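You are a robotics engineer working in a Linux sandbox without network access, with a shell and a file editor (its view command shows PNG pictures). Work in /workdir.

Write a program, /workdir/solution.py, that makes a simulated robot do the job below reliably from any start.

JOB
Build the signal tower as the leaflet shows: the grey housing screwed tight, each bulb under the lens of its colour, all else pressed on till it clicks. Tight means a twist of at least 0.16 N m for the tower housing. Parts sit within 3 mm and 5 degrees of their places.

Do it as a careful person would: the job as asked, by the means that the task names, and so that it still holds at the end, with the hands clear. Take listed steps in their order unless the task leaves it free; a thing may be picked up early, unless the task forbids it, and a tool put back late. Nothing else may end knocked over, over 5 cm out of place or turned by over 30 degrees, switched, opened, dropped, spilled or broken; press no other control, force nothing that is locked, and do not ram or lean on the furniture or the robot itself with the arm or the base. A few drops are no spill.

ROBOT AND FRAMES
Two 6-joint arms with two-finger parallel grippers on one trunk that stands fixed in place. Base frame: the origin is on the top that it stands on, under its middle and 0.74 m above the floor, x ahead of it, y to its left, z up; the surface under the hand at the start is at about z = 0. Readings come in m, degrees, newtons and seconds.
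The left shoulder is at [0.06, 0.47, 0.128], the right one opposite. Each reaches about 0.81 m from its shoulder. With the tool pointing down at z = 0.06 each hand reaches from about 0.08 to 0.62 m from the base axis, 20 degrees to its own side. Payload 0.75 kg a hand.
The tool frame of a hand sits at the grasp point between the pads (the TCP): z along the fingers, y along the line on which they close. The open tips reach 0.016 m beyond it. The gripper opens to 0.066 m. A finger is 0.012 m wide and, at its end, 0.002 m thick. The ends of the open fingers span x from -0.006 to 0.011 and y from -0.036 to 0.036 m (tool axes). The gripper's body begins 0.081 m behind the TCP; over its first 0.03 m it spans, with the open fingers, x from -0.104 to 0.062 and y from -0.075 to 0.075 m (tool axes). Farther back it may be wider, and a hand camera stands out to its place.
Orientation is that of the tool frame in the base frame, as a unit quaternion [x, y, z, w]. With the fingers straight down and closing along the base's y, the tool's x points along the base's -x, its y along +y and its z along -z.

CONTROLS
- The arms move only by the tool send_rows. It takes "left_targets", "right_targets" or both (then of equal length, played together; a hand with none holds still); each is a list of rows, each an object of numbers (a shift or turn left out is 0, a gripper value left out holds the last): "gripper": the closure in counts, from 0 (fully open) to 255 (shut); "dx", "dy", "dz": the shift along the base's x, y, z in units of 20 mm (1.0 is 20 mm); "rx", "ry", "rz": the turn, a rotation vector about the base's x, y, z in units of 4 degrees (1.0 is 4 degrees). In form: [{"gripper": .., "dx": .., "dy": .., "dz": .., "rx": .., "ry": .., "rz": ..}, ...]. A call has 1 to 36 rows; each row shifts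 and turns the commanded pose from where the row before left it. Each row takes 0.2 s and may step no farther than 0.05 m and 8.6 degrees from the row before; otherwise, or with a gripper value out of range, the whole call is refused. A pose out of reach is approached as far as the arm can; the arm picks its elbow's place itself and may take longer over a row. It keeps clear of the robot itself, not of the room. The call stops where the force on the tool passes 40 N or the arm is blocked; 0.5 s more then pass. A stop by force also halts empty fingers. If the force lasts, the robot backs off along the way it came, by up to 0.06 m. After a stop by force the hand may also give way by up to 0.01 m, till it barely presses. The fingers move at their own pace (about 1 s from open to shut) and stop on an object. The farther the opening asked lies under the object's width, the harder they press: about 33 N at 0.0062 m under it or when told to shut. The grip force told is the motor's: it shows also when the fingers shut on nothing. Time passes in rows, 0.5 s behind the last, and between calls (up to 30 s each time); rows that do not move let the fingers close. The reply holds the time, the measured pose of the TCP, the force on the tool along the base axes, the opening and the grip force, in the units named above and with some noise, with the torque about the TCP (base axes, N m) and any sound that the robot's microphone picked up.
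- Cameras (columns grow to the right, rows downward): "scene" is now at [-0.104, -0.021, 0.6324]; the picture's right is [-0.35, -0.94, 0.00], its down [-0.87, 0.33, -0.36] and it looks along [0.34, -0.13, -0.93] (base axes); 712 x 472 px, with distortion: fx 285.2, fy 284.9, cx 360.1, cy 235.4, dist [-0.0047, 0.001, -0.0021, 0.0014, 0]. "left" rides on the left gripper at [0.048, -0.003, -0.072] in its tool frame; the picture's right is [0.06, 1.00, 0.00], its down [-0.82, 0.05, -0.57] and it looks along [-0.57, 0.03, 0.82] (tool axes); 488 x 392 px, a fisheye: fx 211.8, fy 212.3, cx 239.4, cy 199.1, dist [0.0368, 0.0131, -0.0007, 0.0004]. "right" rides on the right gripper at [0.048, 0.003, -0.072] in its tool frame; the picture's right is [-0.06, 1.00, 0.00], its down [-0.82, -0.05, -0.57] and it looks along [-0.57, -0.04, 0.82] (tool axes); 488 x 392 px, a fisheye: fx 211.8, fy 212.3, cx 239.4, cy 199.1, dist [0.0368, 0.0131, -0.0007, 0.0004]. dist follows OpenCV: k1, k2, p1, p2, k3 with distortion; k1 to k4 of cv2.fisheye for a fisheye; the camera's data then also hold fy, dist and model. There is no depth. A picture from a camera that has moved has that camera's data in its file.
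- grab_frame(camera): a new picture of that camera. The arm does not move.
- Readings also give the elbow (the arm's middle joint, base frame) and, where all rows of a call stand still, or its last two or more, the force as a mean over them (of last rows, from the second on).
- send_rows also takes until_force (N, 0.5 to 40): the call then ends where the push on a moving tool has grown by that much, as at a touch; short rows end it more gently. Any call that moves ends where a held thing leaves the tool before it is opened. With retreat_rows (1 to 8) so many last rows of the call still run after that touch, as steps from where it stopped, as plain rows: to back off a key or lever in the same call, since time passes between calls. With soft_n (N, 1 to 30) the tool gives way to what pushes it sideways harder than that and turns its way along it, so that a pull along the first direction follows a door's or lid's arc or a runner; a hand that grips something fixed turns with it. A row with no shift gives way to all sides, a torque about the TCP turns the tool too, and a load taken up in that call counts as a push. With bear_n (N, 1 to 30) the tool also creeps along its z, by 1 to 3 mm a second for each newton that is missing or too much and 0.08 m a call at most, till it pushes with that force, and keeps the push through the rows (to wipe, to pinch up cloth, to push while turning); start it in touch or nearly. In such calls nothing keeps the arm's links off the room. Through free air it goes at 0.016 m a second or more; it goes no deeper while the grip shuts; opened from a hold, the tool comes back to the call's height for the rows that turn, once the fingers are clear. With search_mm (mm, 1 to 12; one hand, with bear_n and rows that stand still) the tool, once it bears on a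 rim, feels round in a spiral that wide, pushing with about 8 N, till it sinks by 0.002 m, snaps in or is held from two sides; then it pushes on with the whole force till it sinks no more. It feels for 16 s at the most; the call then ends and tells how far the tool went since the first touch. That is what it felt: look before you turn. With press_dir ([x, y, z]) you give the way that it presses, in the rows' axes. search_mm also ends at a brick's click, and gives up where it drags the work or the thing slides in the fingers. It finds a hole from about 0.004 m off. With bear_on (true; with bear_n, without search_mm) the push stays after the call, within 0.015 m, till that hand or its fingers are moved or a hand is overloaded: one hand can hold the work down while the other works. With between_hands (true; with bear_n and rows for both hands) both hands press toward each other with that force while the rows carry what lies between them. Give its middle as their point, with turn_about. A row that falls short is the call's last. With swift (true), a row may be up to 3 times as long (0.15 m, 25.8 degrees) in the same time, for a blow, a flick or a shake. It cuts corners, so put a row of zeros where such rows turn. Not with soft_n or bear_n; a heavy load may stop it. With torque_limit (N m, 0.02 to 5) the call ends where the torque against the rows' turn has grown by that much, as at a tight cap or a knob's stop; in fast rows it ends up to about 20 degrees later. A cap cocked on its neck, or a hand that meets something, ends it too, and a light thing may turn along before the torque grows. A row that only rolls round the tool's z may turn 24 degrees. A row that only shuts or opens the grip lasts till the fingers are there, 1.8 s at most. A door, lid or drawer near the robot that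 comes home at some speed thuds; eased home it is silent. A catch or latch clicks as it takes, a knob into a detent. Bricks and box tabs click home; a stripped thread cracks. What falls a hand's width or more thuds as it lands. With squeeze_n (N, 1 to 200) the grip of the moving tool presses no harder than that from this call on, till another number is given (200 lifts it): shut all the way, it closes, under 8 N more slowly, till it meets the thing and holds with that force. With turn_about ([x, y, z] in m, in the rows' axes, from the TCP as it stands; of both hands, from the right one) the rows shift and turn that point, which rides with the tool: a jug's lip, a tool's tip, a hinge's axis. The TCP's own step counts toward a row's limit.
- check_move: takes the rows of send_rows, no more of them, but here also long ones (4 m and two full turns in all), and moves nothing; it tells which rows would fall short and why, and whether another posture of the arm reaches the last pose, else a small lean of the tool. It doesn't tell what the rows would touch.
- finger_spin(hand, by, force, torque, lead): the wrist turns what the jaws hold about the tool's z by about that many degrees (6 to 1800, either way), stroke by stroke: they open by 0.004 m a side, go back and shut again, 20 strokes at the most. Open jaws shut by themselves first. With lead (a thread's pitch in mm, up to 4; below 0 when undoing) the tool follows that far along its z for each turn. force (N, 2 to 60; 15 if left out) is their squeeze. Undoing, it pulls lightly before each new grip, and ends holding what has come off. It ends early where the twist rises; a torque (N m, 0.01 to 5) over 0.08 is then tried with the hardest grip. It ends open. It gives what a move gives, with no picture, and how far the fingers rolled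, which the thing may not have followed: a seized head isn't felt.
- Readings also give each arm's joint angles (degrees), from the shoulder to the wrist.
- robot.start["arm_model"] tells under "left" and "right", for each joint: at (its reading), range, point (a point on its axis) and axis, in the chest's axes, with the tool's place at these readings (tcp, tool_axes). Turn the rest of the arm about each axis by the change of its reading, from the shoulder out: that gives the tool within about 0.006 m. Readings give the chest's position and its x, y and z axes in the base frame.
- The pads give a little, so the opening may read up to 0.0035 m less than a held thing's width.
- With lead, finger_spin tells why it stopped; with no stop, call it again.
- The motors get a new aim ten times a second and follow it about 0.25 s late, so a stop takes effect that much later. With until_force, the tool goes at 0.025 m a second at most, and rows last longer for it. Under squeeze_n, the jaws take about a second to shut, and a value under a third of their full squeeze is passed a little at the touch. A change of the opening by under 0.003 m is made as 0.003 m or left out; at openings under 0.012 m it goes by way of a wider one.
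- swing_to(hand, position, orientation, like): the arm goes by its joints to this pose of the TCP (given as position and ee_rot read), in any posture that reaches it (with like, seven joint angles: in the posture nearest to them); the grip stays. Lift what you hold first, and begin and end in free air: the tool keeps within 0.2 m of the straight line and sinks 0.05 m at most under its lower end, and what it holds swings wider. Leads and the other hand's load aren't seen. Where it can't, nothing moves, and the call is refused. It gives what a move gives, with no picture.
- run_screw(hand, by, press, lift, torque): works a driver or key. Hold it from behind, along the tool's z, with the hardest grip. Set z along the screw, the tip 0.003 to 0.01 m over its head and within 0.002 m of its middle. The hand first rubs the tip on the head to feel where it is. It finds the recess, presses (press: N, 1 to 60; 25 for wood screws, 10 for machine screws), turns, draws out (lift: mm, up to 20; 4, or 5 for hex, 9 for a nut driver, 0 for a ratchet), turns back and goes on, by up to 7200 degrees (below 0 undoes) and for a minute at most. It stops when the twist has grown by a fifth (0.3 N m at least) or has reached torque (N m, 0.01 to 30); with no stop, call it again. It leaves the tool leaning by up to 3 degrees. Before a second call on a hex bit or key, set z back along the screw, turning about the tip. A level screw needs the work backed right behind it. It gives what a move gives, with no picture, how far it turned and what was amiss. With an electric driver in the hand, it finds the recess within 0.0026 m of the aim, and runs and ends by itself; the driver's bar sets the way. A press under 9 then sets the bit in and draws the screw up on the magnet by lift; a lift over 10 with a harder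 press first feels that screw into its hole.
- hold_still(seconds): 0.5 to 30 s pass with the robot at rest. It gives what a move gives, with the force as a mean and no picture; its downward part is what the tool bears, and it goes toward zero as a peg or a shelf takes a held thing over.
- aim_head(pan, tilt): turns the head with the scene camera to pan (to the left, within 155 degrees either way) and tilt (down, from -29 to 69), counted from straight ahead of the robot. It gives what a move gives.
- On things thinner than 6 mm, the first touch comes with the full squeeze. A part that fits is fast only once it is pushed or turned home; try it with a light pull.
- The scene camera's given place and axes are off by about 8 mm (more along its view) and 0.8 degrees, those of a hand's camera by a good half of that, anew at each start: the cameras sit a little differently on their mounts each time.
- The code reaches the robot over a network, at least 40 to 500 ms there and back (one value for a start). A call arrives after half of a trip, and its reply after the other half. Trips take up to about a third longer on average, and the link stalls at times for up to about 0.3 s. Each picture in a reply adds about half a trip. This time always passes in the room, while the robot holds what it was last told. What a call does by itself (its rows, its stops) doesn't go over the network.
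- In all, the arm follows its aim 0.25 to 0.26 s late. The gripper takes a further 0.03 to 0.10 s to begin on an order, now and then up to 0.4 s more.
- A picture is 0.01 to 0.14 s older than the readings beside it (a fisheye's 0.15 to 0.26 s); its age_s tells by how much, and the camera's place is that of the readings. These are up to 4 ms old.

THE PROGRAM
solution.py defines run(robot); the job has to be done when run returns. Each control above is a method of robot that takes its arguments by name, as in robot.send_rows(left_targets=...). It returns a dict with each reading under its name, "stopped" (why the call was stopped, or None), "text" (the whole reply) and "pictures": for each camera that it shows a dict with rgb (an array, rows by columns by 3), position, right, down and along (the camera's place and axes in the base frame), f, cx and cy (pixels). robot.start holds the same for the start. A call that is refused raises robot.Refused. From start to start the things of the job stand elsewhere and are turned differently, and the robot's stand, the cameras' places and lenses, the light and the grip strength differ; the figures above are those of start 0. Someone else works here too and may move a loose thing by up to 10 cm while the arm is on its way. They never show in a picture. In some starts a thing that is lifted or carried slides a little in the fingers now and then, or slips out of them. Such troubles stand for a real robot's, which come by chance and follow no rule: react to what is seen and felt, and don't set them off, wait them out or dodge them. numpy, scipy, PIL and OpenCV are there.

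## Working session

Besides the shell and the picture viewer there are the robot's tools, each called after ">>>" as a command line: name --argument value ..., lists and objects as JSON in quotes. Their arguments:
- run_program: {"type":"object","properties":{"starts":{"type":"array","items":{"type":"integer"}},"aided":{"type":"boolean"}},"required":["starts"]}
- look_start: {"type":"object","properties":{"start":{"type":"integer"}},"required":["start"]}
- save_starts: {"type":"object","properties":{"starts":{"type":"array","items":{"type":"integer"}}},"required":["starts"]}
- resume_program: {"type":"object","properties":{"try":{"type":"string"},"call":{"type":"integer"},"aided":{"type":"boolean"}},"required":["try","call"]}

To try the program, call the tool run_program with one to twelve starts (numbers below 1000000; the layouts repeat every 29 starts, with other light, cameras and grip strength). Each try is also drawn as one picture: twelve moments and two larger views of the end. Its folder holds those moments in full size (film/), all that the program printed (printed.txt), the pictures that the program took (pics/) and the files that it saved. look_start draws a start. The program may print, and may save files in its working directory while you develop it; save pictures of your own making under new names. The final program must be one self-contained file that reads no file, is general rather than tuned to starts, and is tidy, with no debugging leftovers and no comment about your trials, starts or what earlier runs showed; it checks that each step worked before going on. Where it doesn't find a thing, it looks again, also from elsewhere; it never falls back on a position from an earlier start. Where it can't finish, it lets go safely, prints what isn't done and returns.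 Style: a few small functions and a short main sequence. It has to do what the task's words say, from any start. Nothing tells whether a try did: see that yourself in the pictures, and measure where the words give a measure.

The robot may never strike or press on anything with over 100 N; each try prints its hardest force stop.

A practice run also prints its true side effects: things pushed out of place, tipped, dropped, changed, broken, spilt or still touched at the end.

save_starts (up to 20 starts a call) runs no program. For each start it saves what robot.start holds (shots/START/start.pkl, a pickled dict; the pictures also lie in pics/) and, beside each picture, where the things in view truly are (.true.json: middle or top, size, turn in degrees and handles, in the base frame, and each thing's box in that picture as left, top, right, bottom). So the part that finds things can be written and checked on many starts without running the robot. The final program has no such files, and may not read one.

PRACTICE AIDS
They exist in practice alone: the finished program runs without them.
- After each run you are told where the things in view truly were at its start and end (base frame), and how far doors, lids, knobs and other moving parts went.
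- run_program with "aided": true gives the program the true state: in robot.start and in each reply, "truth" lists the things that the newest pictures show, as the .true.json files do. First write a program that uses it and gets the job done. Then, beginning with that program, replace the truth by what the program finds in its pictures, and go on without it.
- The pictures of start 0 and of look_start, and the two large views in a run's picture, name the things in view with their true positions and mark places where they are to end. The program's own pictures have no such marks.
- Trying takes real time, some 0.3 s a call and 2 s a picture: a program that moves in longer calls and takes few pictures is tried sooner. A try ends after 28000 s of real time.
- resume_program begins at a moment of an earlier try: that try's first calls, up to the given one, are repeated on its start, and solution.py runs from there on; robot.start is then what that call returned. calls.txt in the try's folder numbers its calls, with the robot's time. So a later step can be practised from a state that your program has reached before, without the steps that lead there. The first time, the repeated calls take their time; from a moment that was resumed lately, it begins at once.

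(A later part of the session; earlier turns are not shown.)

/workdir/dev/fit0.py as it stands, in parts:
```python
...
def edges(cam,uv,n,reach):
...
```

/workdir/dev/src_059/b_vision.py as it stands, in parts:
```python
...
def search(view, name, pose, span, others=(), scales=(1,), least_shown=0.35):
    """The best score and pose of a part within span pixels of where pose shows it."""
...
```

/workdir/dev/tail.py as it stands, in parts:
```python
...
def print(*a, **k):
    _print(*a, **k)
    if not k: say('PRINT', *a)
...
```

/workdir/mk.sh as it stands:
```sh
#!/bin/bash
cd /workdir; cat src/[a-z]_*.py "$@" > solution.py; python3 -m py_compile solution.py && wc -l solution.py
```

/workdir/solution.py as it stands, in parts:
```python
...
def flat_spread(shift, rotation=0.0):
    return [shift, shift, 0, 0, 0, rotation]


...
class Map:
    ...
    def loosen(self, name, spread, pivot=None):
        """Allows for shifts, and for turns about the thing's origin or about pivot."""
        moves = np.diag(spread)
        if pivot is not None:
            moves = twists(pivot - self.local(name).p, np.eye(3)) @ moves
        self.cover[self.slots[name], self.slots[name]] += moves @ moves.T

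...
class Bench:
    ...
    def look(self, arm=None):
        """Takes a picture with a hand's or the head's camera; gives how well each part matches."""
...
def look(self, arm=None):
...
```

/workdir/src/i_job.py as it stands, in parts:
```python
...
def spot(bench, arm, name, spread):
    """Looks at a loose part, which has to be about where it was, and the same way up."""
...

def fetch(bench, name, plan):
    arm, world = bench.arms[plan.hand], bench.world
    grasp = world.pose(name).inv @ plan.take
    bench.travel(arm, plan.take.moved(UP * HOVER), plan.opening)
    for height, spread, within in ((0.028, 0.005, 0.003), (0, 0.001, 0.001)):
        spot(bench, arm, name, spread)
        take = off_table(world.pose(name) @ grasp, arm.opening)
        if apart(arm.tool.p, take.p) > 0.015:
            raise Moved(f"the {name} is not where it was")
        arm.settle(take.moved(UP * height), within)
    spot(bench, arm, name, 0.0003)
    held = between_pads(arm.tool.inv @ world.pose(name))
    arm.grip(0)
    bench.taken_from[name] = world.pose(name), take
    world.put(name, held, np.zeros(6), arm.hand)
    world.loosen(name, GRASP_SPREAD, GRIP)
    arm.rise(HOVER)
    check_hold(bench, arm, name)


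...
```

```bash
cd /workdir && cat src/d_map.py src/e_survey.py; cat dev/show.py
```

```text
# ---------------------------------------------------------------- where everything is

def twists(pivot, R):
    """Turns a shift and a turn about pivot, given in the axes R, into those about the origin."""
    return np.block([[R, np.cross(pivot, R.T).T], [np.zeros((3, 3)), R]])


def flat_spread(shift, rotation=0.0):
    return [shift, shift, 0, 0, 0, rotation]


def bloom_of(view, name):
    """By how many pixels blur, shade and rounded rims may widen or narrow all edges of a part."""
    return 0.7 if not view.fisheye else 0.5 if name == "cover" else 0.25


class Map:
    """One Kalman filter for the joints' errors, the cameras' mounts and the parts' poses.

    Each has a slot of six numbers. A held part's pose is kept in the frame of its tool."""

    JOINT_SPREAD = np.array([1.2, 1.2, 1.2, 3, 3, 3]) * DEG
    DRIFT_SPREAD = np.array([0.02, 0.025, 0.025, 0.04, 0.04, 0.04]) * DEG

    def __init__(self, start):
        kinds = ("", " foot", " joints", " drift", " flange")
        names = [*SHAPES, "scene", *(hand + kind for hand in SHOULDERS for kind in kinds)]
        self.slots = {name: slice(6 * k, 6 * k + 6) for k, name in enumerate(names)}
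        self.state, self.cover = np.zeros(6 * len(names)), np.zeros((6 * len(names),) * 2)
        self.rest, self.holder, self.angles, self.looked_at = {}, {}, {}, {}
        self.reset("scene", [0.008, 0.008, 0.012] + [DEG] * 3, Pose())
        for hand in SHOULDERS:
            tool = tool_reading(start, hand)
            self.angles[hand] = self.looked_at[hand] = angles_for(hand, tool)
            self.reset(hand, [0.005] * 3 + [0.005] * 3, tool.inv @ camera_pose(start["pictures"][hand]))
            self.reset(hand + " foot", [0.003] * 3 + [0.005, 0.005, 0], Pose(SHOULDERS[hand]))
            self.reset(hand + " flange", [0.0012] * 3 + [0] * 3, Pose())
            self.reset(hand + " joints", self.JOINT_SPREAD)
            self.reset(hand + " drift", self.DRIFT_SPREAD)

    def reset(self, name, spread, pose=None):
        slot = self.slots[name]
        self.state[slot] = self.cover[slot] = self.cover[:, slot] = 0
        self.rest[name] = pose
        self.loosen(name, spread)

    def loosen(self, name, spread, pivot=None):
        """Allows for shifts, and for turns about the thing's origin or about pivot."""
        moves = np.diag(spread)
        if pivot is not None:
            moves = twists(pivot - self.local(name).p, np.eye(3)) @ moves
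        self.cover[self.slots[name], self.slots[name]] += moves @ moves.T

    def put(self, name, pose, spread, holder=None):
        self.reset(name, spread, pose)
        self.holder[name] = holder

    def put_on_base(self, name, height):
        """The part shares the base's place, and what is unsure about it."""
        self.put(name, Pose([*self.pose("base").p[:2], height]), np.zeros(6))
        own, base = (np.arange(2) + self.slots[n].start for n in (name, "base"))
        self.cover[own] = self.cover[base]
        self.cover[:, own] = self.cover[:, base]
        self.loosen(name, [0.001, 0.001, 0.003, DEG, DEG, 0])

    def forget(self, name):
        self.holder.pop(name, None)

    def local(self, name):
        return self.rest[name].moved(*self.state[self.slots[name]].reshape(2, 3))

    def joint_error(self, hand):
        return self.state[self.slots[hand + " joints"]] + self.state[self.slots[hand + " drift"]]

    def foot(self, hand):
        return self.local(hand + " foot") @ Pose(-SHOULDERS[hand])

    def tool(self, hand):
        wrist = chain(hand, self.angles[hand] + self.joint_error(hand))[0]
        return self.foot(hand) @ wrist @ self.local(hand + " flange")

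    def reading_for(self, hand, tool):
        """The joints' readings at which the tool truly has this pose."""
        wrist = self.foot(hand).inv @ tool @ self.local(hand + " flange").inv
        return angles_for(hand, wrist) - self.joint_error(hand)

    def pose(self, name):
        return self.tool(self.holder[name]) @ self.local(name) if self.holder[name] else self.local(name)

    def parts(self, *but):
        return [(name, self.pose(name)) for name in self.holder if name not in but]

    def view(self, camera, picture, opening=OPEN):
        if camera == "scene":
            self.head = camera_pose(picture)
            view = View(camera, picture, self.camera_pose(camera))
            for hand, angles in self.angles.items():
                centres, radii = arm_balls(hand, angles)
                view.hide_balls(centres[0], radii)
            return view
        self.let_drift(camera)
        view = View(camera, picture, self.camera_pose(camera))
        view.hide_fingers(self.tool(camera), opening)
        return view

    def carrier(self, camera):
        return self.head if camera == "scene" else self.tool(camera)

    def camera_pose(self, camera):
        return self.carrier(camera) @ self.local(camera)

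    def let_drift(self, hand):
        """What a picture told about the joints holds the less, the farther they have moved."""
        kept = np.exp(-0.05 - np.linalg.norm(self.angles[hand] - self.looked_at[hand]))
        slot = self.slots[hand + " drift"]
        self.state[slot] *= kept
        self.cover[slot] *= kept
        self.cover[:, slot] *= kept
        self.loosen(hand + " drift", self.DRIFT_SPREAD * np.sqrt(1 - kept ** 2))
        self.looked_at[hand] = self.angles[hand]

    def slopes(self, camera, view, name, edges):
        """Pixels that the edges of a part, or of the fingers, move for each number of the state."""
        moves = sensitivity(view, edges)
        slopes = np.zeros((len(moves), len(self.state)))
        axes = self.carrier(camera).R
        slopes[:, self.slots[camera]] = -moves @ twists(view.pose.p, axes)
        rides = name == "fingers" or self.holder[name]
        if name != "fingers":
            slopes[:, self.slots[name]] = moves @ twists(self.pose(name).p, axes if rides else np.eye(3))
        if camera != "scene" and not rides:
            slopes[:, self.slots[camera + " foot"]] = -moves @ twists(SHOULDERS[camera], np.eye(3))
            slopes[:, self.slots[camera + " flange"]] = -moves @ twists(self.tool(camera).p, axes)
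            by_joint = jacobian(camera, self.angles[camera] + self.joint_error(camera), np.zeros(3))
            for kind in (" joints", " drift"):
                slopes[:, self.slots[camera + kind]] = -moves @ by_joint
        return slopes

    def correct(self, state, cover, slopes, offsets, weights):
        """Joins an earlier state with offsets measured from the present one."""
        weighted = slopes.T * weights
        self.cover = np.linalg.solve(np.eye(len(state)) + cover @ weighted @ slopes, cover)
        self.cover = (self.cover + self.cover.T) / 2
        self.state = state + self.cover @ weighted @ (offsets + slopes @ (self.state - state))

    def lock_on(self, camera, view, name):
        """Looks for a part as far as it may be off, and moves the state to what is found."""
        pose, others = self.pose(name), self.parts(name)
        middle = np.tile(middle_of(name, pose), (2, 1))
        pixels = view.project(middle)
        slopes = self.slopes(camera, view, name, Edges(middle, pixels, np.eye(2)))
        span = min(60, 3 * np.sqrt(np.diag(slopes @ self.cover @ slopes.T).max()) + 2)
        score, pose = search(view, name, pose, span, others, (0.93, 1, 1.07) if span > 15 else (1,))
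        if span > 8 and score > 0.3:
            score, pose = search(view, name, pose, 4, others, (0.96, 1, 1.04))
        if score < 0.5:
            return False
        offsets = view.project(middle_of(name, pose)) - pixels[0]
        self.correct(self.state, self.cover, slopes, offsets, np.full(2, 0.5))
        view.pose = self.camera_pose(camera)
        return True

    def edges_of(self, camera, view, name):
        if name == "fingers":
            return finger_outline(view, self.tool(camera), OPEN)
        if self.holder[name]:
            return outline(view, name, self.pose(name), spacing=3, held=True)[0]
        return outline(view, name, self.pose(name), self.parts(name), 4 if view.fisheye else 2)[0]

    def fit(self, camera, view, names, state, cover):
        """Fits the edges of the named things; gives how well each then matches."""
        trust = 25 if view.fisheye else 8
        for reach in (4, 3, 2, 2):
            slopes, offsets, weights, scores = [], [], [], {}
            for name in names:
                edges = self.edges_of(camera, view, name)
                if len(edges.points) < 5:
                    scores[name] = 0
                    continue
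                offset, clear = measure(view, edges, reach)
                weight = trust * clear / (1 + (3 * offset / reach) ** 2) / max(15, len(offset))
                rows = np.c_[self.slopes(camera, view, name, edges), offset]
                if name != "fingers":
                    share = 1 - (1 + bloom_of(view, name) ** 2 * weight.sum()) ** -0.5
                    rows -= share * weight @ rows / (weight.sum() + 1e-9)
                slopes.append(rows[:, :-1])
                offsets.append(rows[:, -1])
                weights.append(weight)
                scores[name] = match(view, edges, edges.pixels[:, None])[0]
            if slopes:
                self.correct(state, cover, np.vstack(slopes), np.hstack(offsets), np.hstack(weights))
                view.pose = self.camera_pose(camera)
        return scores

    def observe(self, camera, view, fingers=False):
        """Learns from a picture; gives the names of the things that it shows where expected."""
        def rank(name):
            return "lens" not in name, np.linalg.norm(self.pose(name).p - view.pose.p)

        def surplus(name):
            faint = name == "cover" and self.holder[name]
            return scores[name] - (0.3 if faint else 0.5)

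        state, cover = self.state.copy(), self.cover.copy()
        names = [name for name in sorted(self.holder, key=rank)
                 if self.holder[name] in (None, camera) and (camera == "scene" or rank(name)[1] < 0.42)]
        names = [name for name in names if self.holder[name] or self.lock_on(camera, view, name)]
        names += ["fingers"] * fingers
        while names:
            scores = self.fit(camera, view, names, state, cover)
            if min(map(surplus, names)) >= 0:
                return scores
            names.remove(min(names, key=surplus))
        self.state, self.cover = state, cover
        view.pose = self.camera_pose(camera)
        return {}

    def follow_slip(self, view, name):
        """Looks whether a held part has slid or swung between the pads, and goes along with it.

        Of poses that match alike, the one with the least change wins; a slide is mostly downward."""
        tool, held = self.tool(self.holder[name]), self.local(name)
        sight, up = unit((GRIP - tool.inv @ view.pose.p) * [1, 0, 1]), unit(tool.R[2] * [1, 0, 1])
        shifts = grid(np.arange(-40, 41) / 2, np.arange(-14, 15) * 1.5) @ [np.cross(sight, [0, 1, 0]), sight] * MM
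        shifts = shifts[(abs(shifts @ up + 0.005) < 0.015) & (abs(np.cross(shifts, up)[:, 1]) < 0.008)]
        unlikely = 0.9 * np.sqrt(abs(shifts @ up)) + 25 * abs(np.cross(shifts, up)[:, 1])
        best = -np.inf, 0, held
        for swing in np.arange(-24, 24.1, 3) * DEG:
            trial = Pose(GRIP, turn([0, swing, 0])) @ held.moved(-GRIP)
            edges = outline(view, name, tool @ trial, held=True)[0]
            if len(edges.points) > 10:
                pixels = view.project(edges.points[:, None] + shifts @ tool.R.T)
                scores = np.max([match(view, edges, pixels + wider * edges.normals[:, None], 1.2)
                                 for wider in np.array([-1.5, 0, 1.5]) * bloom_of(view, name)], 0)
                scores -= unlikely + 0.25 * np.sqrt(abs(swing)) + 0.16 * abs(swing)
                k = scores.argmax()
                slip = np.hypot(np.linalg.norm(shifts[k]), 0.02 * swing)
                best = max(best, (scores[k], slip, trial.moved(shifts[k])), key=lambda found: found[0])
        _, slip, pose = best
        self.rest[name], self.state[self.slots[name]] = pose, 0
        self.loosen(name, np.array([1, 0, 1, 0, 25, 0]) * (0.3 * MM + 0.6 * min(slip, 0.004)), GRIP)

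    def find_mount(self, hand, picture):
        """Finds where the camera really sits, from the open fingers in its picture."""
        state, cover = self.state.copy(), self.cover.copy()
        view, tool = View(hand, picture, self.camera_pose(hand)), self.tool(hand)
        edges = finger_outline(view, tool, OPEN)
        shifts = grid(*[np.arange(-16, 16.1, 1.6) * MM] * 3)
        scores = match(view, edges, view.project(edges.points[:, None] - shifts @ tool.R.T), 2.5)
        self.state[self.slots[hand]][:3] += shifts[scores.argmax()]
        view.pose = self.camera_pose(hand)
        return self.fit(hand, view, ["fingers"], state, cover)["fingers"]


# ---------------------------------------------------------------- finding things

Leaflet = namedtuple("Leaflet", "middle along back half_width")
KEY_COLOURS = {"base": ("black", "grey"), "housing": ("black", "grey"), "buzzer": ("black", "grey"),
               "cover": ("white", "ivory"), "yellow bulb": ("yellow", "brass", "wood")}
# The least and the greatest width of such a patch, and twice its distance from the part's middle.
PATCH_SIZES = {"base": (0.004, 0.016, 0.05), "bulb": (0.004, 0.026, 0.008), "lens": (0.005, 0.075, 0.04)}


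def largest_patch(mask, closing):
    mask = cv2.morphologyEx(mask, cv2.MORPH_CLOSE, np.ones((closing, closing), np.uint8))
    count, labels, stats, _ = cv2.connectedComponentsWithStats(mask)
    return labels == 1 + stats[1:, cv2.CC_STAT_AREA].argmax() if count > 1 else mask > 0


def find_leaflet(view):
    """The line on which the leaflet's lower edge stands, or None."""
    rows, columns = np.indices(view.hidden.shape)
    coarse = view.on_plane(np.c_[columns[::4, ::4].ravel(), rows[::4, ::4].ravel()], 0)
    ahead = ((coarse[:, 0] > 0.25) & (abs(coarse[:, 1]) < 0.8)).reshape(rows[::4, ::4].shape)
    patch = largest_patch(view.mask_of("white", "ivory") * ahead[rows // 4, columns // 4], 3)
    if patch.sum() < 1500:
        return None
    used = np.flatnonzero(patch.any(0))
    foot = view.on_plane(np.c_[used, (rows * patch).max(0)[used]], 0)[:, :2]
    best = np.zeros(1, bool), None
    for angle in np.arange(-40, 40.1) * DEG:
        back = np.array([np.cos(angle), np.sin(angle)])
        near = abs((foot @ back)[:, None] - foot @ back) < 0.005
        best = max(best, (near[near.sum(1).argmax()], back), key=lambda b: b[0].sum())
    foot, back = foot[best[0]], best[1]
    along = np.array([-back[1], back[0]])
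    ends = (foot @ along).min(), (foot @ along).max()
    middle = back * np.median(foot @ back) + along * np.mean(ends)
    return Leaflet(middle, along, back, 0.21 + max(0, 0.42 - np.ptp(ends)) / 2)


def leaflet_posts(leaflet):
    sideways = np.linspace(-1, 1, 13) * (leaflet.half_width - 0.02)
    return [[*(leaflet.middle + leaflet.along * s + leaflet.back * (0.035 + 0.5 * z)), 0.04, 0, z + 0.055]
            for s in sideways for z in np.arange(5) * 0.055]


def find_block(view):
    """Posts that fill the wooden block, and whether it shows in full."""
    mask = cv2.morphologyEx(view.mask_of("wood"), cv2.MORPH_OPEN, np.ones((3, 3), np.uint8))
    if len(rows):
        spots = view.on_plane(np.c_[columns, rows], 0.016)
        mask[rows, columns] = (spots[:, 0] < 0.6) & (abs(spots[:, 1]) < 0.6)
    rows, columns = np.nonzero(largest_patch(mask, 5))
    if len(rows) < 150:
        return [], False
    spots = view.on_plane(np.c_[columns, rows], 0.016)[:, :2]
    spreads, axes = np.linalg.eigh(np.cov(spots.T))
    places = spots.mean(0) + grid([-0.01, 0.01], np.linspace(-0.06, 0.06, 11)) @ axes.T
    return [[*place, 0.0115, 0, 0.017] for place in places], spreads[1] > 0.039 ** 2


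def robot_posts():
    """The mast, which leans back, and the arms' feet."""
    posts = [[0, 0, 0.048, 0, 0.06], [0, 0, 0.032, 0, 0.104]]
    posts += [[-0.3 * (z - 0.07), 0, 0.012 + 0.05 * z, z, z + 0.03] for z in np.arange(0.1, 0.65, 0.03)]
    for x, y, _ in SHOULDERS.values():
        posts += [[x, y, 0.108, 0, 0.02], [x, y, 0.085, 0, 0.17], [x - 0.13, y, 0.07, 0, 0.08]]
    return posts


def rest_poses(name, spot, fallen):
    """How a part may rest over a spot on the table."""
    if name == "base":
        return [standing(spot).moved(0, UP * a) for a in np.arange(0, 120, 20) * DEG]
    sides = [lying(name, spot, a) for a in np.arange(0, 360, 24) * DEG]
    if is_bulb(name):
        return sides
    return [standing(spot)] + ([turned_over(name, standing(spot))] + sides) * bool(fallen)


def likely_pixels(view, name, tile):
    """A grid over and around the patches that have the part's colour and about its size."""
    def square(width, more=0):
        return np.ones((max(1, int(width * view.focal[0] / view.pose.p[2])) + more,) * 2, np.uint8)

    least, most, around = PATCH_SIZES.get(kind_of(name), (0.008, 0.075, 0.02))
    mask = view.mask_of(*KEY_COLOURS.get(name, name.split()[:1]))
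    mask = mask - cv2.morphologyEx(mask, cv2.MORPH_OPEN, square(most))
    mask = cv2.dilate(cv2.morphologyEx(mask, cv2.MORPH_OPEN, square(least)), square(around, tile))
    pixels = grid(np.arange(0, mask.shape[1], tile), np.arange(0, mask.shape[0], tile))
    return pixels[mask[pixels[:, 1], pixels[:, 0]] > 0]


def oddness(name, pose, lost_at):
    """What speaks against a find: fallen over, far from where it was lost, or sought there in vain."""
    gaps = [middle_of(name, pose) - middle_of(name, lost) for lost in lost_at]
    in_vain = sum(np.linalg.norm(gap) < 0.012 and pose.axis @ lost.axis > 0.7 for gap, lost in zip(gaps, lost_at))
    far = min((np.hypot(*gap[:2]) for gap in gaps), default=0) > 0.13
    return 0.08 * (pose.axis[2] < 0.7 and not is_bulb(name)) + 0.05 * far + 0.08 * min(in_vain, 3)


def hunt(view, name, others, leaflet, lost_at=(), around=None):
    """The best score and pose of a part on the table, anywhere in the view or around a place."""
    def is_free(places, margin):
        free = (places[:, 0] > -0.2) & (places[:, 0] < 0.68) & (abs(places[:, 1]) < 0.7)
        free &= apart(places.T, view.pose.p) < (0.3 if view.fisheye else 1)
        if around is not None:
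            free &= apart(places.T, around) < 0.14
        if leaflet:
            offset = places[:, :2] - leaflet.middle
            free &= (offset @ leaflet.back < 0) | (abs(offset @ leaflet.along) > leaflet.half_width + 0.15)
        for other, where in others:
            free &= apart(places.T, middle_of(other, where)) > radius_of(other) + margin
        for x, y, radius, low, _ in robot_posts():
            free &= (apart(places.T, (x, y)) > radius) | (low > 0)
        return free

    tile = 10 if is_bulb(name) else 20
    pixels = likely_pixels(view, name, tile)
    if not len(pixels):
        return 0, None
    spots = view.on_plane(pixels, 0.008 if name == "base" else min(height_of(name) / 2, radius_of(name)))
    trials = [search(view, name, pose, tile / 2 + 1, least_shown=0.5)
              for spot in spots[is_free(spots, 0)] for pose in rest_poses(name, spot, len(lost_at))]
    best = 0, None
    for _, pose in sorted(trials, key=lambda trial: oddness(name, trial[1], lost_at) - trial[0])[:12]:
        score, pose = search(view, name, on_table(view, name, pose), 2, others, least_shown=0.7)
        pose = on_table(view, name, pose)
        if score > best[0] and is_free(middle_of(name, pose)[None], radius_of(name) / 2)[0]:
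            score *= min(1, colour_match(view, outline(view, name, pose, others)[0]) / 0.7)
            best = max(best, (score - oddness(name, pose, lost_at), pose), key=lambda trial: trial[0])
    return best


def on_table(view, name, pose):
    """Slides a part along the line of sight till it rests on the table."""
    middle = middle_of(name, pose)
    height = height_of(name) / 2 if abs(pose.axis[2]) > 0.7 else radius_of(name)
    return pose.moved(view.on_plane(view.project(middle), height)[0] - middle)
import sys; sys.path.insert(0,'/workdir/dev'); from load import *; from mont import mont
import numpy as np,cv2
src=''.join(open(f).read() for f in sorted(glob.glob('/workdir/src/[a-z]_*.py')))+open('/workdir/dev/tail.py').read()
open('/tmp/_all.py','w').write(src); exec(compile(src,'/tmp/_all.py','exec'))
np.set_printoptions(precision=2)
class R0: n=0; start=None; Refused=None
def get(run,k):
    path=glob.glob(f'/workdir/runs/{run}*')[0]+f'/look_{k:03d}.pkl'; d=pickle.load(open(path,'rb')); d['more']={}
    pickle.dump(d,open('/tmp/_d.pkl','wb')); b,_=restore(R0(),'/tmp/_d.pkl'); cam=d['camera']
    op=b.arms[cam].opening if cam!='scene' else OPEN
    v=b.world.view(cam,d['picture'],op) if 'left foot' in b.world.slots else None
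    return b,v,cam,d
def pic(run,k,focus=None,size=420,redo=True):
    b,v,cam,d=get(run,k); w=b.world
    if redo: print(k,{n:round(float(s),2) for n,s in w.observe(cam,v).items()})
    E=[w.edges_of(cam,v,n) for n in (focus or w.holder) if n in w.holder]; E=[e for e in E if len(e.points)]
    im=draw(v,E,size=size) if focus and E else draw(v,E,sc=size/392)
    cv2.putText(im,str(k),(3,14),0,0.5,(0,255,255),1); return im
if __name__=='__main__':
    a=sys.argv; focus=a[3].split(',') if len(a)>3 and a[3] else None
    mont([pic(a[1],k,focus,int(a[5]) if len(a)>5 else 420) for k in eval(a[2])],int(a[4]) if len(a)>4 else 3)
```

```bash
cd /workdir && python3 dev/show.py 060_start2099 "[74,76,99,117,173,175]" "green bulb,yellow bulb" 3 420 2>&1 | tail; ls runs/060_start2099/look_1[67]*; cat src/b_vision.py
```

```text
  File "/workdir/dev/show.py", line 21, in <module>
    mont([pic(a[1],k,focus,int(a[5]) if len(a)>5 else 420) for k in eval(a[2])],int(a[4]) if len(a)>4 else 3)
          ~~~^^^^^^^^^^^^^^^^^^^^^^^^^^^^^^^^^^^^^^^^^^^^^
  File "/workdir/dev/show.py", line 14, in pic
    b,v,cam,d=get(run,k); w=b.world
              ~~~^^^^^^^
  File "/workdir/dev/show.py", line 8, in get
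    path=glob.glob(f'/workdir/runs/{run}*')[0]+f'/look_{k:03d}.pkl'; d=pickle.load(open(path,'rb')); d['more']={}
                                                                                   ~~~~^^^^^^^^^^^
FileNotFoundError: [Errno 2] No such file or directory: '/workdir/runs/060_start2099/look_173.pkl'
runs/060_start2099/look_164.pkl
runs/060_start2099/look_165.pkl
runs/060_start2099/look_168.pkl
runs/060_start2099/look_170.pkl
runs/060_start2099/look_175.pkl
runs/060_start2099/look_178.pkl
runs/060_start2099/look_179.pkl


# ---------------------------------------------------------------- pictures

# Outline of one finger as its camera sees it (tool axes, y from the pad): outer edge, tip, inner.
FINGER_EDGE = np.array([[17.2, 21.9, -31], [8, 0.6, 16.2], [-1.5, -0.1, 14.5],
                        [-26.7, 6.9, -54]]) * MM
FINGER_ROOT = np.array([[-30, 12, -75], [30, 45, -72], [34, 27, -42], [24, 26, -31]]) * MM

Edges = namedtuple("Edges", "points pixels normals contrast colours", defaults=(None, None))


def camera_pose(picture):
    axes = np.array([picture["right"], picture["down"], picture["along"]]).T
    return Pose(picture["position"], Rotation.from_matrix(axes).as_matrix())


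def finger_points(points, side, opening):
    return points * [1, side, 1] + [0, side * opening / 2, 0]


def tint(rgb):
    """A colour in terms that count its hue for more than its brightness."""
    grey = np.mean(rgb, axis=-1, keepdims=True)
    return np.concatenate([(rgb - grey) / (grey + 0.3), 0.3 * grey], axis=-1)


class View:
    """A picture, with colours relative to the table top, and the pose of its camera."""

    def __init__(self, camera, picture, pose):
        self.camera, self.pose = camera, pose
        self.focal = np.array([picture["f"], picture["fy"]])
        self.centre = np.array([picture["cx"], picture["cy"]])
        self.dist = np.array(picture["dist"], float)
        self.fisheye = picture["model"] == "fisheye"
        rgb = picture["rgb"].astype(np.float32)
        self.hidden = np.ones(rgb.shape[:2], np.uint8)
        self.hidden[4:-4, 4:-4] = 0
        if self.fisheye:
            rows, columns = np.indices(self.hidden.shape)
            self.hidden[np.hypot(columns - self.centre[0], rows - self.centre[1]) > 235] = 1
        self.margin = self.hidden.copy()
        image = rgb / self.table_colour(rgb)
        overexposed = np.clip((rgb - 236) / 12, 0, 1)
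        image += overexposed * (image.max(-1, keepdims=True) - image)
        self.image = cv2.GaussianBlur(image, (0, 0), 0.6)

    def table_colour(self, rgb):
        pixels = grid(np.arange(8, rgb.shape[1], 8.0), np.arange(8, rgb.shape[0], 8.0))
        spots = self.on_plane(pixels, 0)
        colours = self.sample(pixels[None], rgb)[0]
        good = (spots[:, 0] > -0.05) & (spots[:, 0] < 0.45) & (abs(spots[:, 1]) < 0.55)
        good &= self.shows(pixels) & (colours[:, 1] > 90)
        good &= np.ptp(colours, axis=1) < 0.3 * colours[:, 1]
        return np.median(colours[good] if good.sum() > 20 else colours, axis=0) + 1

    def project(self, points):
        x, y, z = np.moveaxis((points - self.pose.p) @ self.pose.R, -1, 0)
        k = self.dist
        if self.fisheye:
            r = np.hypot(x, y) + 1e-12
            angle = np.arctan2(r, z)
            gain = angle * np.polyval([k[3], k[2], k[1], k[0], 1], angle ** 2) / r
            return np.stack([x * gain, y * gain], -1) * self.focal + self.centre
        x, y = x / np.maximum(z, 0.01), y / np.maximum(z, 0.01)
        rr = x * x + y * y
        gain = np.polyval([k[4], k[1], k[0], 1], rr)
        u = x * gain + 2 * k[2] * x * y + k[3] * (rr + 2 * x * x)
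        v = y * gain + 2 * k[3] * x * y + k[2] * (rr + 2 * y * y)
        return np.stack([u, v], -1) * self.focal + self.centre

    def rays(self, pixels):
        flat = ((np.reshape(pixels, (-1, 1, 2)) - self.centre) / self.focal).astype(float)
        undistort = cv2.fisheye.undistortPoints if self.fisheye else cv2.undistortPoints
        flat = undistort(flat, np.eye(3), self.dist).reshape(-1, 2)
        return unit(np.c_[flat, np.ones(len(flat))]) @ self.pose.R.T

    def on_plane(self, pixels, height):
        rays = self.rays(pixels)
        return self.pose.p + rays * (self.pose.p[2] - height) / np.maximum(-rays[:, 2:], 1e-3)

    def sample(self, pixels, image=None):
        pixels = np.clip(pixels, -1000, 3000).astype(np.float32)
        return cv2.remap(self.image if image is None else image, pixels[..., 0], pixels[..., 1],
                         cv2.INTER_LINEAR, borderMode=cv2.BORDER_REPLICATE)

    def shows(self, pixels, held=False):
        return self.sample(pixels[None], self.margin if held else self.hidden)[0] == 0

    def hide_fingers(self, tool, opening):
        corners = np.vstack([FINGER_EDGE, FINGER_ROOT, FINGER_EDGE[:1]])
        ring = np.vstack([np.linspace(a, b, 8) for a, b in zip(corners, corners[1:])])
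        for side in (-1, 1):
            pixels = self.project(tool @ finger_points(ring, side, opening))
            polygon = [np.round(pixels).astype(np.int32)]
            cv2.fillPoly(self.hidden, polygon, 1)
            cv2.polylines(self.hidden, polygon, True, 1, 7)
        self.hidden[int(self.project(tool @ [-0.03, 0, -0.06])[1]):] = 1

    def hide_balls(self, centres, radii):
        sizes = 1.2 * radii * self.focal[0] / np.linalg.norm(centres - self.pose.p, axis=1)
        for pixel, size in zip(self.project(centres).clip(-9999, 9999), sizes):
            cv2.circle(self.hidden, pixel.astype(int).tolist(), int(size), 1, -1)

    @cached_property
    def nearest_colour(self):
        known = tint(np.float32(list(COLOURS.values())))
        return (tint(self.image) @ known.T - (known ** 2).sum(1) / 2).argmax(-1)

    def mask_of(self, *colours):
        """The pixels that are nearest to one of these colours."""
        mask = np.isin(self.nearest_colour, [list(COLOURS).index(c) for c in colours])
        return (mask & (self.hidden == 0)).astype(np.uint8)


def contour(solid, eye, spacing):
    """Points and tangents on the lines that may bound a solid as seen from eye."""
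    middle = np.array([solid.x, solid.y, solid.low], float)
    angles = np.linspace(0, 2 * np.pi, max(12, int(6.3 * solid.radius / spacing)), endpoint=False)
    sight = eye - middle
    if solid.low == solid.high:
        first = unit(np.cross(sight, [0.3, 0.5, 0.1]))
        out = np.c_[np.cos(angles), np.sin(angles)] @ [first, np.cross(unit(sight), first)]
        slant = solid.radius / np.linalg.norm(sight)
        points = middle + solid.radius * (out * np.sqrt(1 - slant ** 2) + unit(sight) * slant)
        return points, np.cross(unit(sight), out)
    out = np.c_[np.cos(angles), np.sin(angles), 0 * angles]
    length = solid.high - solid.low
    levels = [0, length] if length > 1 else [length]
    points = [middle + solid.radius * out + UP * level for level in levels]
    tangents = [np.cross(UP, out)] * len(levels)
    if length > 1 and np.hypot(*sight[:2]) > 1.05 * solid.radius:
        levels = np.linspace(0, length, int(length / spacing) + 3)[1:-1, None]
        for side in (-1, 1):
            a = bearing(sight) + side * np.arccos(solid.radius / np.hypot(*sight[:2]))
            points.append(middle + solid.radius * np.array([np.cos(a), np.sin(a), 0]) + UP * levels)
            tangents.append(UP + 0 * levels)
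    return np.vstack(points), np.vstack(tangents)


def depth_of_hit(solid, eye, rays):
    """How far each ray goes from eye till it meets the solid."""
    start = eye - [solid.x, solid.y, solid.low]
    ball = solid.low == solid.high
    axes = slice(0, 3 if ball else 2)
    a = (rays[:, axes] ** 2).sum(1) + 1e-12
    b = rays[:, axes] @ start[axes]
    square = b * b - a * (start[axes] @ start[axes] - solid.radius ** 2)
    enter, leave = (-b - np.sqrt(abs(square))) / a, (-b + np.sqrt(abs(square))) / a
    if not ball:
        ends = (np.array([[0], [solid.high - solid.low]]) - start[2]) / (rays[:, 2] + 1e-12)
        enter, leave = np.maximum(enter, ends.min(0)), np.minimum(leave, ends.max(0))
    return np.where((square > 0) & (enter < leave) & (enter > 0), enter, np.inf)


def in_line(eye, name, pose, other, where):
    """Whether the other part may hide this one, or show behind it."""
    def cone(thing, at):
        sight = middle_of(thing, at) - eye
        size = np.hypot(radius_of(thing), height_of(thing) / 2)
        return unit(sight), np.arcsin(min(1, size / np.linalg.norm(sight)))
    (a, width), (b, other_width) = cone(name, pose), cone(other, where)
    return a @ b > np.cos(width + other_width)


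def outline(view, name, pose, others=(), spacing=4, held=False):
    """The plain edges that a part should show among others (name, pose), and their share in view.

    A held part shows before the fingers, in any light: its edges have no expected contrast."""
    eye = view.pose.p
    pixel = np.linalg.norm(middle_of(name, pose) - eye) / view.focal[0]
    pieces = [contour(s, pose.inv @ eye / MM, spacing * pixel / MM) for s in SHAPES[name]]
    owner = np.repeat(np.arange(len(pieces)), [len(p) for p, _ in pieces])
    points = pose @ (np.vstack([p for p, _ in pieces]) * MM)
    across = unit(np.cross(np.vstack([t for _, t in pieces]) @ pose.R.T, points - eye))
    asides = np.array([0.3 * MM, -0.3 * MM, 1.9 * pixel, -1.9 * pixel])
    rays = unit((points + across * asides[:, None, None]).reshape(-1, 3) - eye)
    depths, colours = [], []
    for thing, where in [(name, pose), *(o for o in others if in_line(eye, name, pose, *o))]:
        for solid in SHAPES[thing]:
            depths.append(depth_of_hit(solid, where.inv @ eye / MM, rays @ where.R) * MM)
            colours.append(np.multiply(COLOURS[solid.colour], solid.light))
    depths = np.array(depths + [np.full(len(rays), 9.0)])
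    hit, depth = depths.argmin(0).reshape(4, -1), depths.min(0).reshape(4, -1)
    shades = np.array(colours + [(9, 9, 9) if held else COLOURS["table"]])[hit]
    flip, index = (hit[0] == owner).astype(int), np.arange(len(points))
    contrast = shades[1 - flip, index] - shades[flip, index]
    good = (hit[1 - flip, index] == owner) & (np.linalg.norm(contrast, axis=1) > 0.155)
    good &= depth[flip, index] > np.linalg.norm(points - eye, axis=1) - 4 * MM
    good &= (abs(shades[:2] - shades[2:]) < 0.2).all((0, 2))
    pixels = view.project(points)
    normals = unit(view.project(points + across * (1 - 2 * flip[:, None]) * 1e-4) - pixels)
    shown = good & view.shows(pixels, held)
    edges = Edges(*(a[shown] for a in (points, pixels, normals, contrast, shades[1 - flip, index])))
    return edges._replace(contrast=None) if held else edges, shown.sum() / (good.sum() + 1)


def finger_outline(view, tool, opening):
    points, outward = [], []
    for side in (-1, 1):
        corners = tool @ finger_points(FINGER_EDGE, side, opening)
        for k, shares in enumerate([np.linspace(0.1, 0.95, 14), [0.3, 0.5, 0.7],
                                    np.linspace(0.04, 0.6, 14)]):
            along = corners[k + 1] - corners[k]
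            points.append(corners[k] + np.outer(shares, along))
            outward.append(side * unit(np.cross(points[-1] - view.pose.p, along)))
    points, outward = np.vstack(points), np.vstack(outward)
    pixels = view.project(points)
    normals, black = unit(view.project(points + outward * 1e-4) - pixels), COLOURS["black"] + 0 * points
    return Edges(points, pixels, normals, black - COLOURS["table"], black)


def edge_strength(edges, inner, outer):
    """The change of colour (points by sets by 3) as a share of the expected one; hue counts most.

    A faint edge may show either way round, as the light falls."""
    if edges.contrast is None:
        return np.linalg.norm(inner - outer, axis=-1) / (inner + outer + 0.25).mean(-1) * 2.2
    weights = edges.contrast - 0.75 * edges.contrast.mean(1, keepdims=True)
    weights /= (weights * edges.contrast).sum(1, keepdims=True)
    strength = np.einsum("psc,pc->ps", inner - outer, weights)
    return np.where(np.linalg.norm(edges.contrast, axis=1, keepdims=True) < 0.25, abs(strength), strength)


def has_own_hue(edges, inner):
    """Whether a lens or bulb shows its own colour rather than one of the other two, for each set."""
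    signals = np.array([COLOURS[colour] for colour in SIGNALS])
    hues = unit(signals - signals.mean(1, keepdims=True))
    for k, signal in enumerate(signals):
        own = (edges.colours == signal).all(1)
        if own.sum() > 3:
            return (inner[own].mean(0) @ hues.T).argmax(1) == k
    return True


def match(view, edges, pixels, reach=1.5):
    """How well the picture shows the edges at each set of pixels (points by sets by 2), up to 1."""
    aside = edges.normals[:, None] * reach
    inner, outer = view.sample(pixels - aside), view.sample(pixels + aside)
    return np.clip(edge_strength(edges, inner, outer) / 0.5, -0.3, 1).mean(0) * has_own_hue(edges, inner)


def colour_match(view, edges):
    """The share of the edges that have about the right colour on their inner side."""
    seen = view.sample((edges.pixels - 2 * edges.normals)[None])[0]
    return np.mean(np.linalg.norm(tint(seen) - tint(edges.colours), axis=1) < 0.3)


def search(view, name, pose, span, others=(), scales=(1,), least_shown=0.35):
    """The best score and pose of a part within span pixels of where pose shows it."""
    steps = np.arange(-span, span + 0.1, 1.5 if view.fisheye else 1.0)
    shifts = grid(steps, steps)
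    best = (0.0, pose)
    sight = middle_of(name, pose) - view.pose.p
    for scale in scales:
        trial = pose.moved(sight * (scale - 1))
        edges, shown = outline(view, name, trial, others, 5 if view.fisheye else 2.5)
        if shown < least_shown or len(edges.points) < 10:
            continue
        scores = match(view, edges, edges.pixels[:, None] + shifts)
        if scores.max() > best[0]:
            ray = view.rays(view.project(view.pose.p + sight) + shifts[scores.argmax()])[0]
            best = (scores.max(), pose.moved(ray * np.linalg.norm(sight) * scale - sight))
    return best


def measure(view, edges, reach):
    """How far along its normal each edge really lies, in pixels, and how clear it is."""
    def peak(values, index):
        before, at, after = (values[np.arange(len(index)), index + k] for k in (-1, 0, 1))
        bend = np.minimum(before - 2 * at + after, -1e-9)
        return np.clip(0.25 * (before - after) / bend, -0.3, 0.3), at

    def profile(steps):
        return view.sample(edges.pixels[:, None] + edges.normals[:, None] * steps[..., None])

    steps = np.arange(-reach - 1.5, reach + 1.6, 0.5)
    colours = profile(steps[None])
    drop, steps = edge_strength(edges, colours[:, :-4], colours[:, 4:]), steps[2:-2]
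    inner = drop[:, 1:-1]
    merit = np.sqrt(np.clip(inner, 0, 1)) * np.exp(-0.5 * (steps[1:-1] / reach) ** 2)
    merit *= (inner >= drop[:, 2:]) & (inner > drop[:, :-2])
    index = merit.argmax(1) + 1
    rest, strength = peak(drop, index)
    offsets = steps[index] + rest
    clear = np.clip((strength - 0.08) / 0.2, 0, 1) * (merit.max(1) > 0)
    if reach <= 2:
        steps = np.arange(-2, 2.1, 0.5)
        colours = profile(offsets[:, None] + steps)
        change = np.linalg.norm(colours[:, 2:] - colours[:, :-2], axis=2)
        index = change[:, 1:-1].argmax(1) + 1
        offsets = offsets + steps[index + 1] + peak(change, index)[0]
    return offsets, clear


def sensitivity(view, edges):
    """Pixels that each edge moves along its normal for a shift and a turn about the origin."""
    slope = np.stack([((view.project(edges.points + e * 1e-5) - edges.pixels) * edges.normals).sum(1)
                      for e in np.eye(3)], 1) / 1e-5
    return np.c_[slope, np.cross(edges.points, slope)]
```

```bash
cd /workdir && python3 dev/show.py 060_start2099 "[74,76,99,117,170,175]" "green bulb,yellow bulb" 3 420 2>&1 | tail
```

```text
74 {'green bulb': 0.85}
76 {}
99 {'green bulb': 0.61}
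117 {'green bulb': 0.66}
170 {'yellow bulb': 0.96}
175 {}
```

View /workdir/v/a.png

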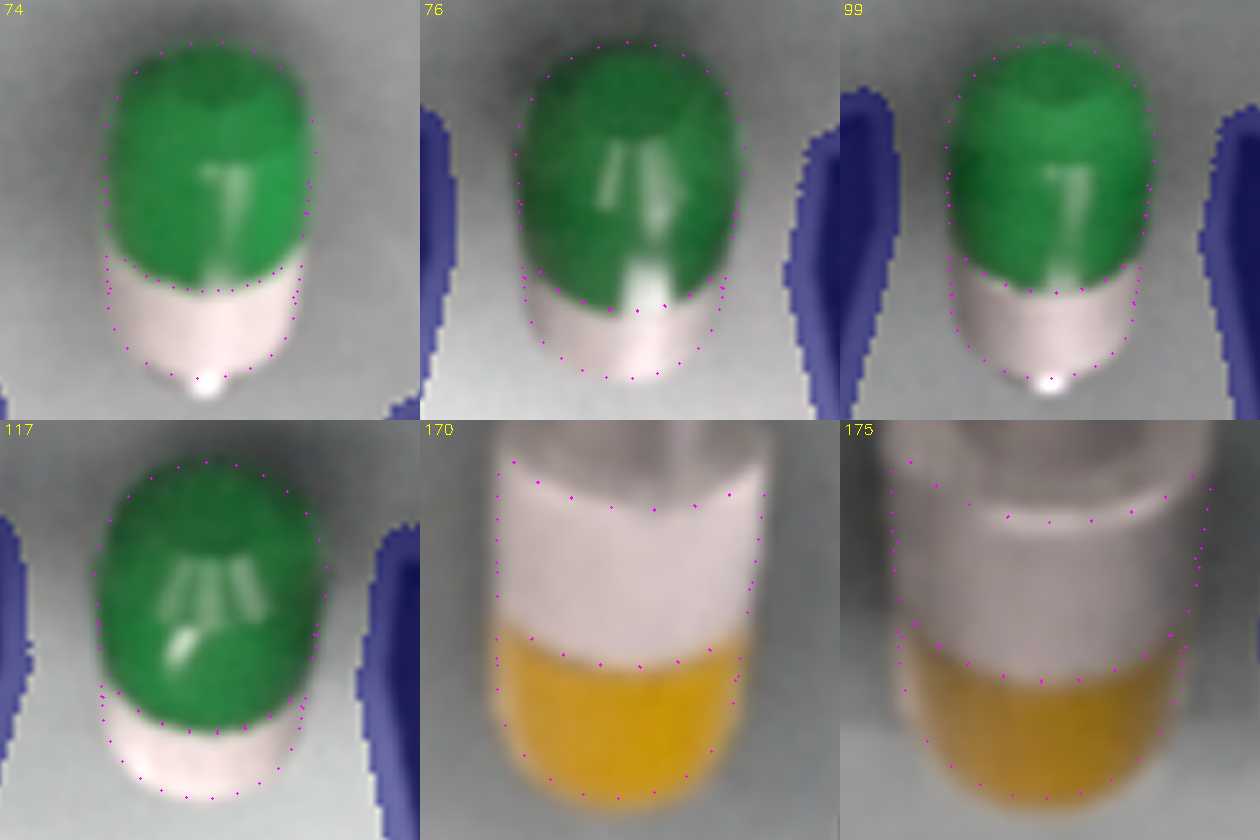

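```bash
cd /workdir && cat > dev/nw.py <<'EOF'
import glob,re,sys
for f in sorted(glob.glob('runs/0[4-9]*/out.txt')):
    L=open(f).read().splitlines()
    for i,l in enumerate(L):
        if l.startswith('PRINT Mishap') and ('not where' in l or 'other way' in l):
            j=i
            while j>0 and not L[j].startswith('PLAN'): j-=1
            looks=[x for x in L[j:i] if 'LOOK' in x]
            k=i+1
            while k<len(L) and not L[k].startswith('PLAN'): k+=1
            def pos(x):
                m=re.search(r'at \[([^\]]*)\]',x); return [float(v) for v in m[1].split()] if m else None
            a,b=pos(L[j]),pos(L[k]) if k<len(L) else None
            d=((a[0]-b[0])**2+(a[1]-b[1])**2)**.5 if a and b else -1
            print(f.split('/')[1],l[13:40],'looks',len(looks),'moved %.1f'%d)
EOF
python3 dev/nw.py | awk '{print}' | tail -70
```

```text
040_start2077  the red bulb is not where  looks 2 moved 81.3
040_start2079  the housing is not where i looks 2 moved 50.8
040_start2084  the green bulb is not wher looks 2 moved 78.4
040_start2087  the yellow bulb is not whe looks 2 moved 58.7
040_start2087  the red bulb is not where  looks 3 moved 0.1
058_start2088  the green bulb is not wher looks 2 moved 79.6
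058_start2089  the green bulb is not wher looks 3 moved 1.4
058_start2094  the green bulb is not wher looks 2 moved 104.3
058_start2094  the green lens is not wher looks 1 moved 3.5
058_start2094  the green lens is the othe looks 1 moved 4.0
058_start2095  the green bulb is not wher looks 3 moved 3.9
060_start2089  the green bulb is not wher looks 3 moved 0.6
060_start2090  the green lens is not wher looks 1 moved 72.0
060_start2092  the housing is not where i looks 2 moved 64.7
060_start2099  the green bulb is not wher looks 3 moved 0.9
060_start2099  the green bulb is not wher looks 3 moved 0.1
060_start2099  the yellow bulb is not whe looks 3 moved 0.4
060_start2099  the yellow bulb is not whe looks 3 moved 0.0
060_start2099  the yellow bulb is not whe looks 3 moved 0.1
060_start2135  the red bulb is not where  looks 3 moved 1.1
060_start2135  the red bulb is not where  looks 2 moved 82.4
060_start2136  the housing is not where i looks 2 moved 70.4
```

```bash
cd /workdir && python3 - <<'EOF'
p='src/i_job.py'; s=open(p).read()
old='''def fetch(bench, name, plan):
    arm, world'''
new='''def fetch(bench, name, plan):
    """Picks a part up. The last look only refines its pose: the hand's shadow may hide its edges."""
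    arm, world'''
assert old in s; s=s.replace(old,new)
old='''    spot(bench, arm, name, 0.0003)
'''
new='''    world.loosen(name, flat_spread(0.0003))
    bench.look(arm)
'''
assert old in s; s=s.replace(old,new)
open(p,'w').write(s)
EOF
./mk.sh && cp solution.py dev/final_061.py && rm -rf dev/src_061 && cp -r src dev/src_061 && awk 'length>120' solution.py | wc -l
```

```text
1937 solution.py
0
```

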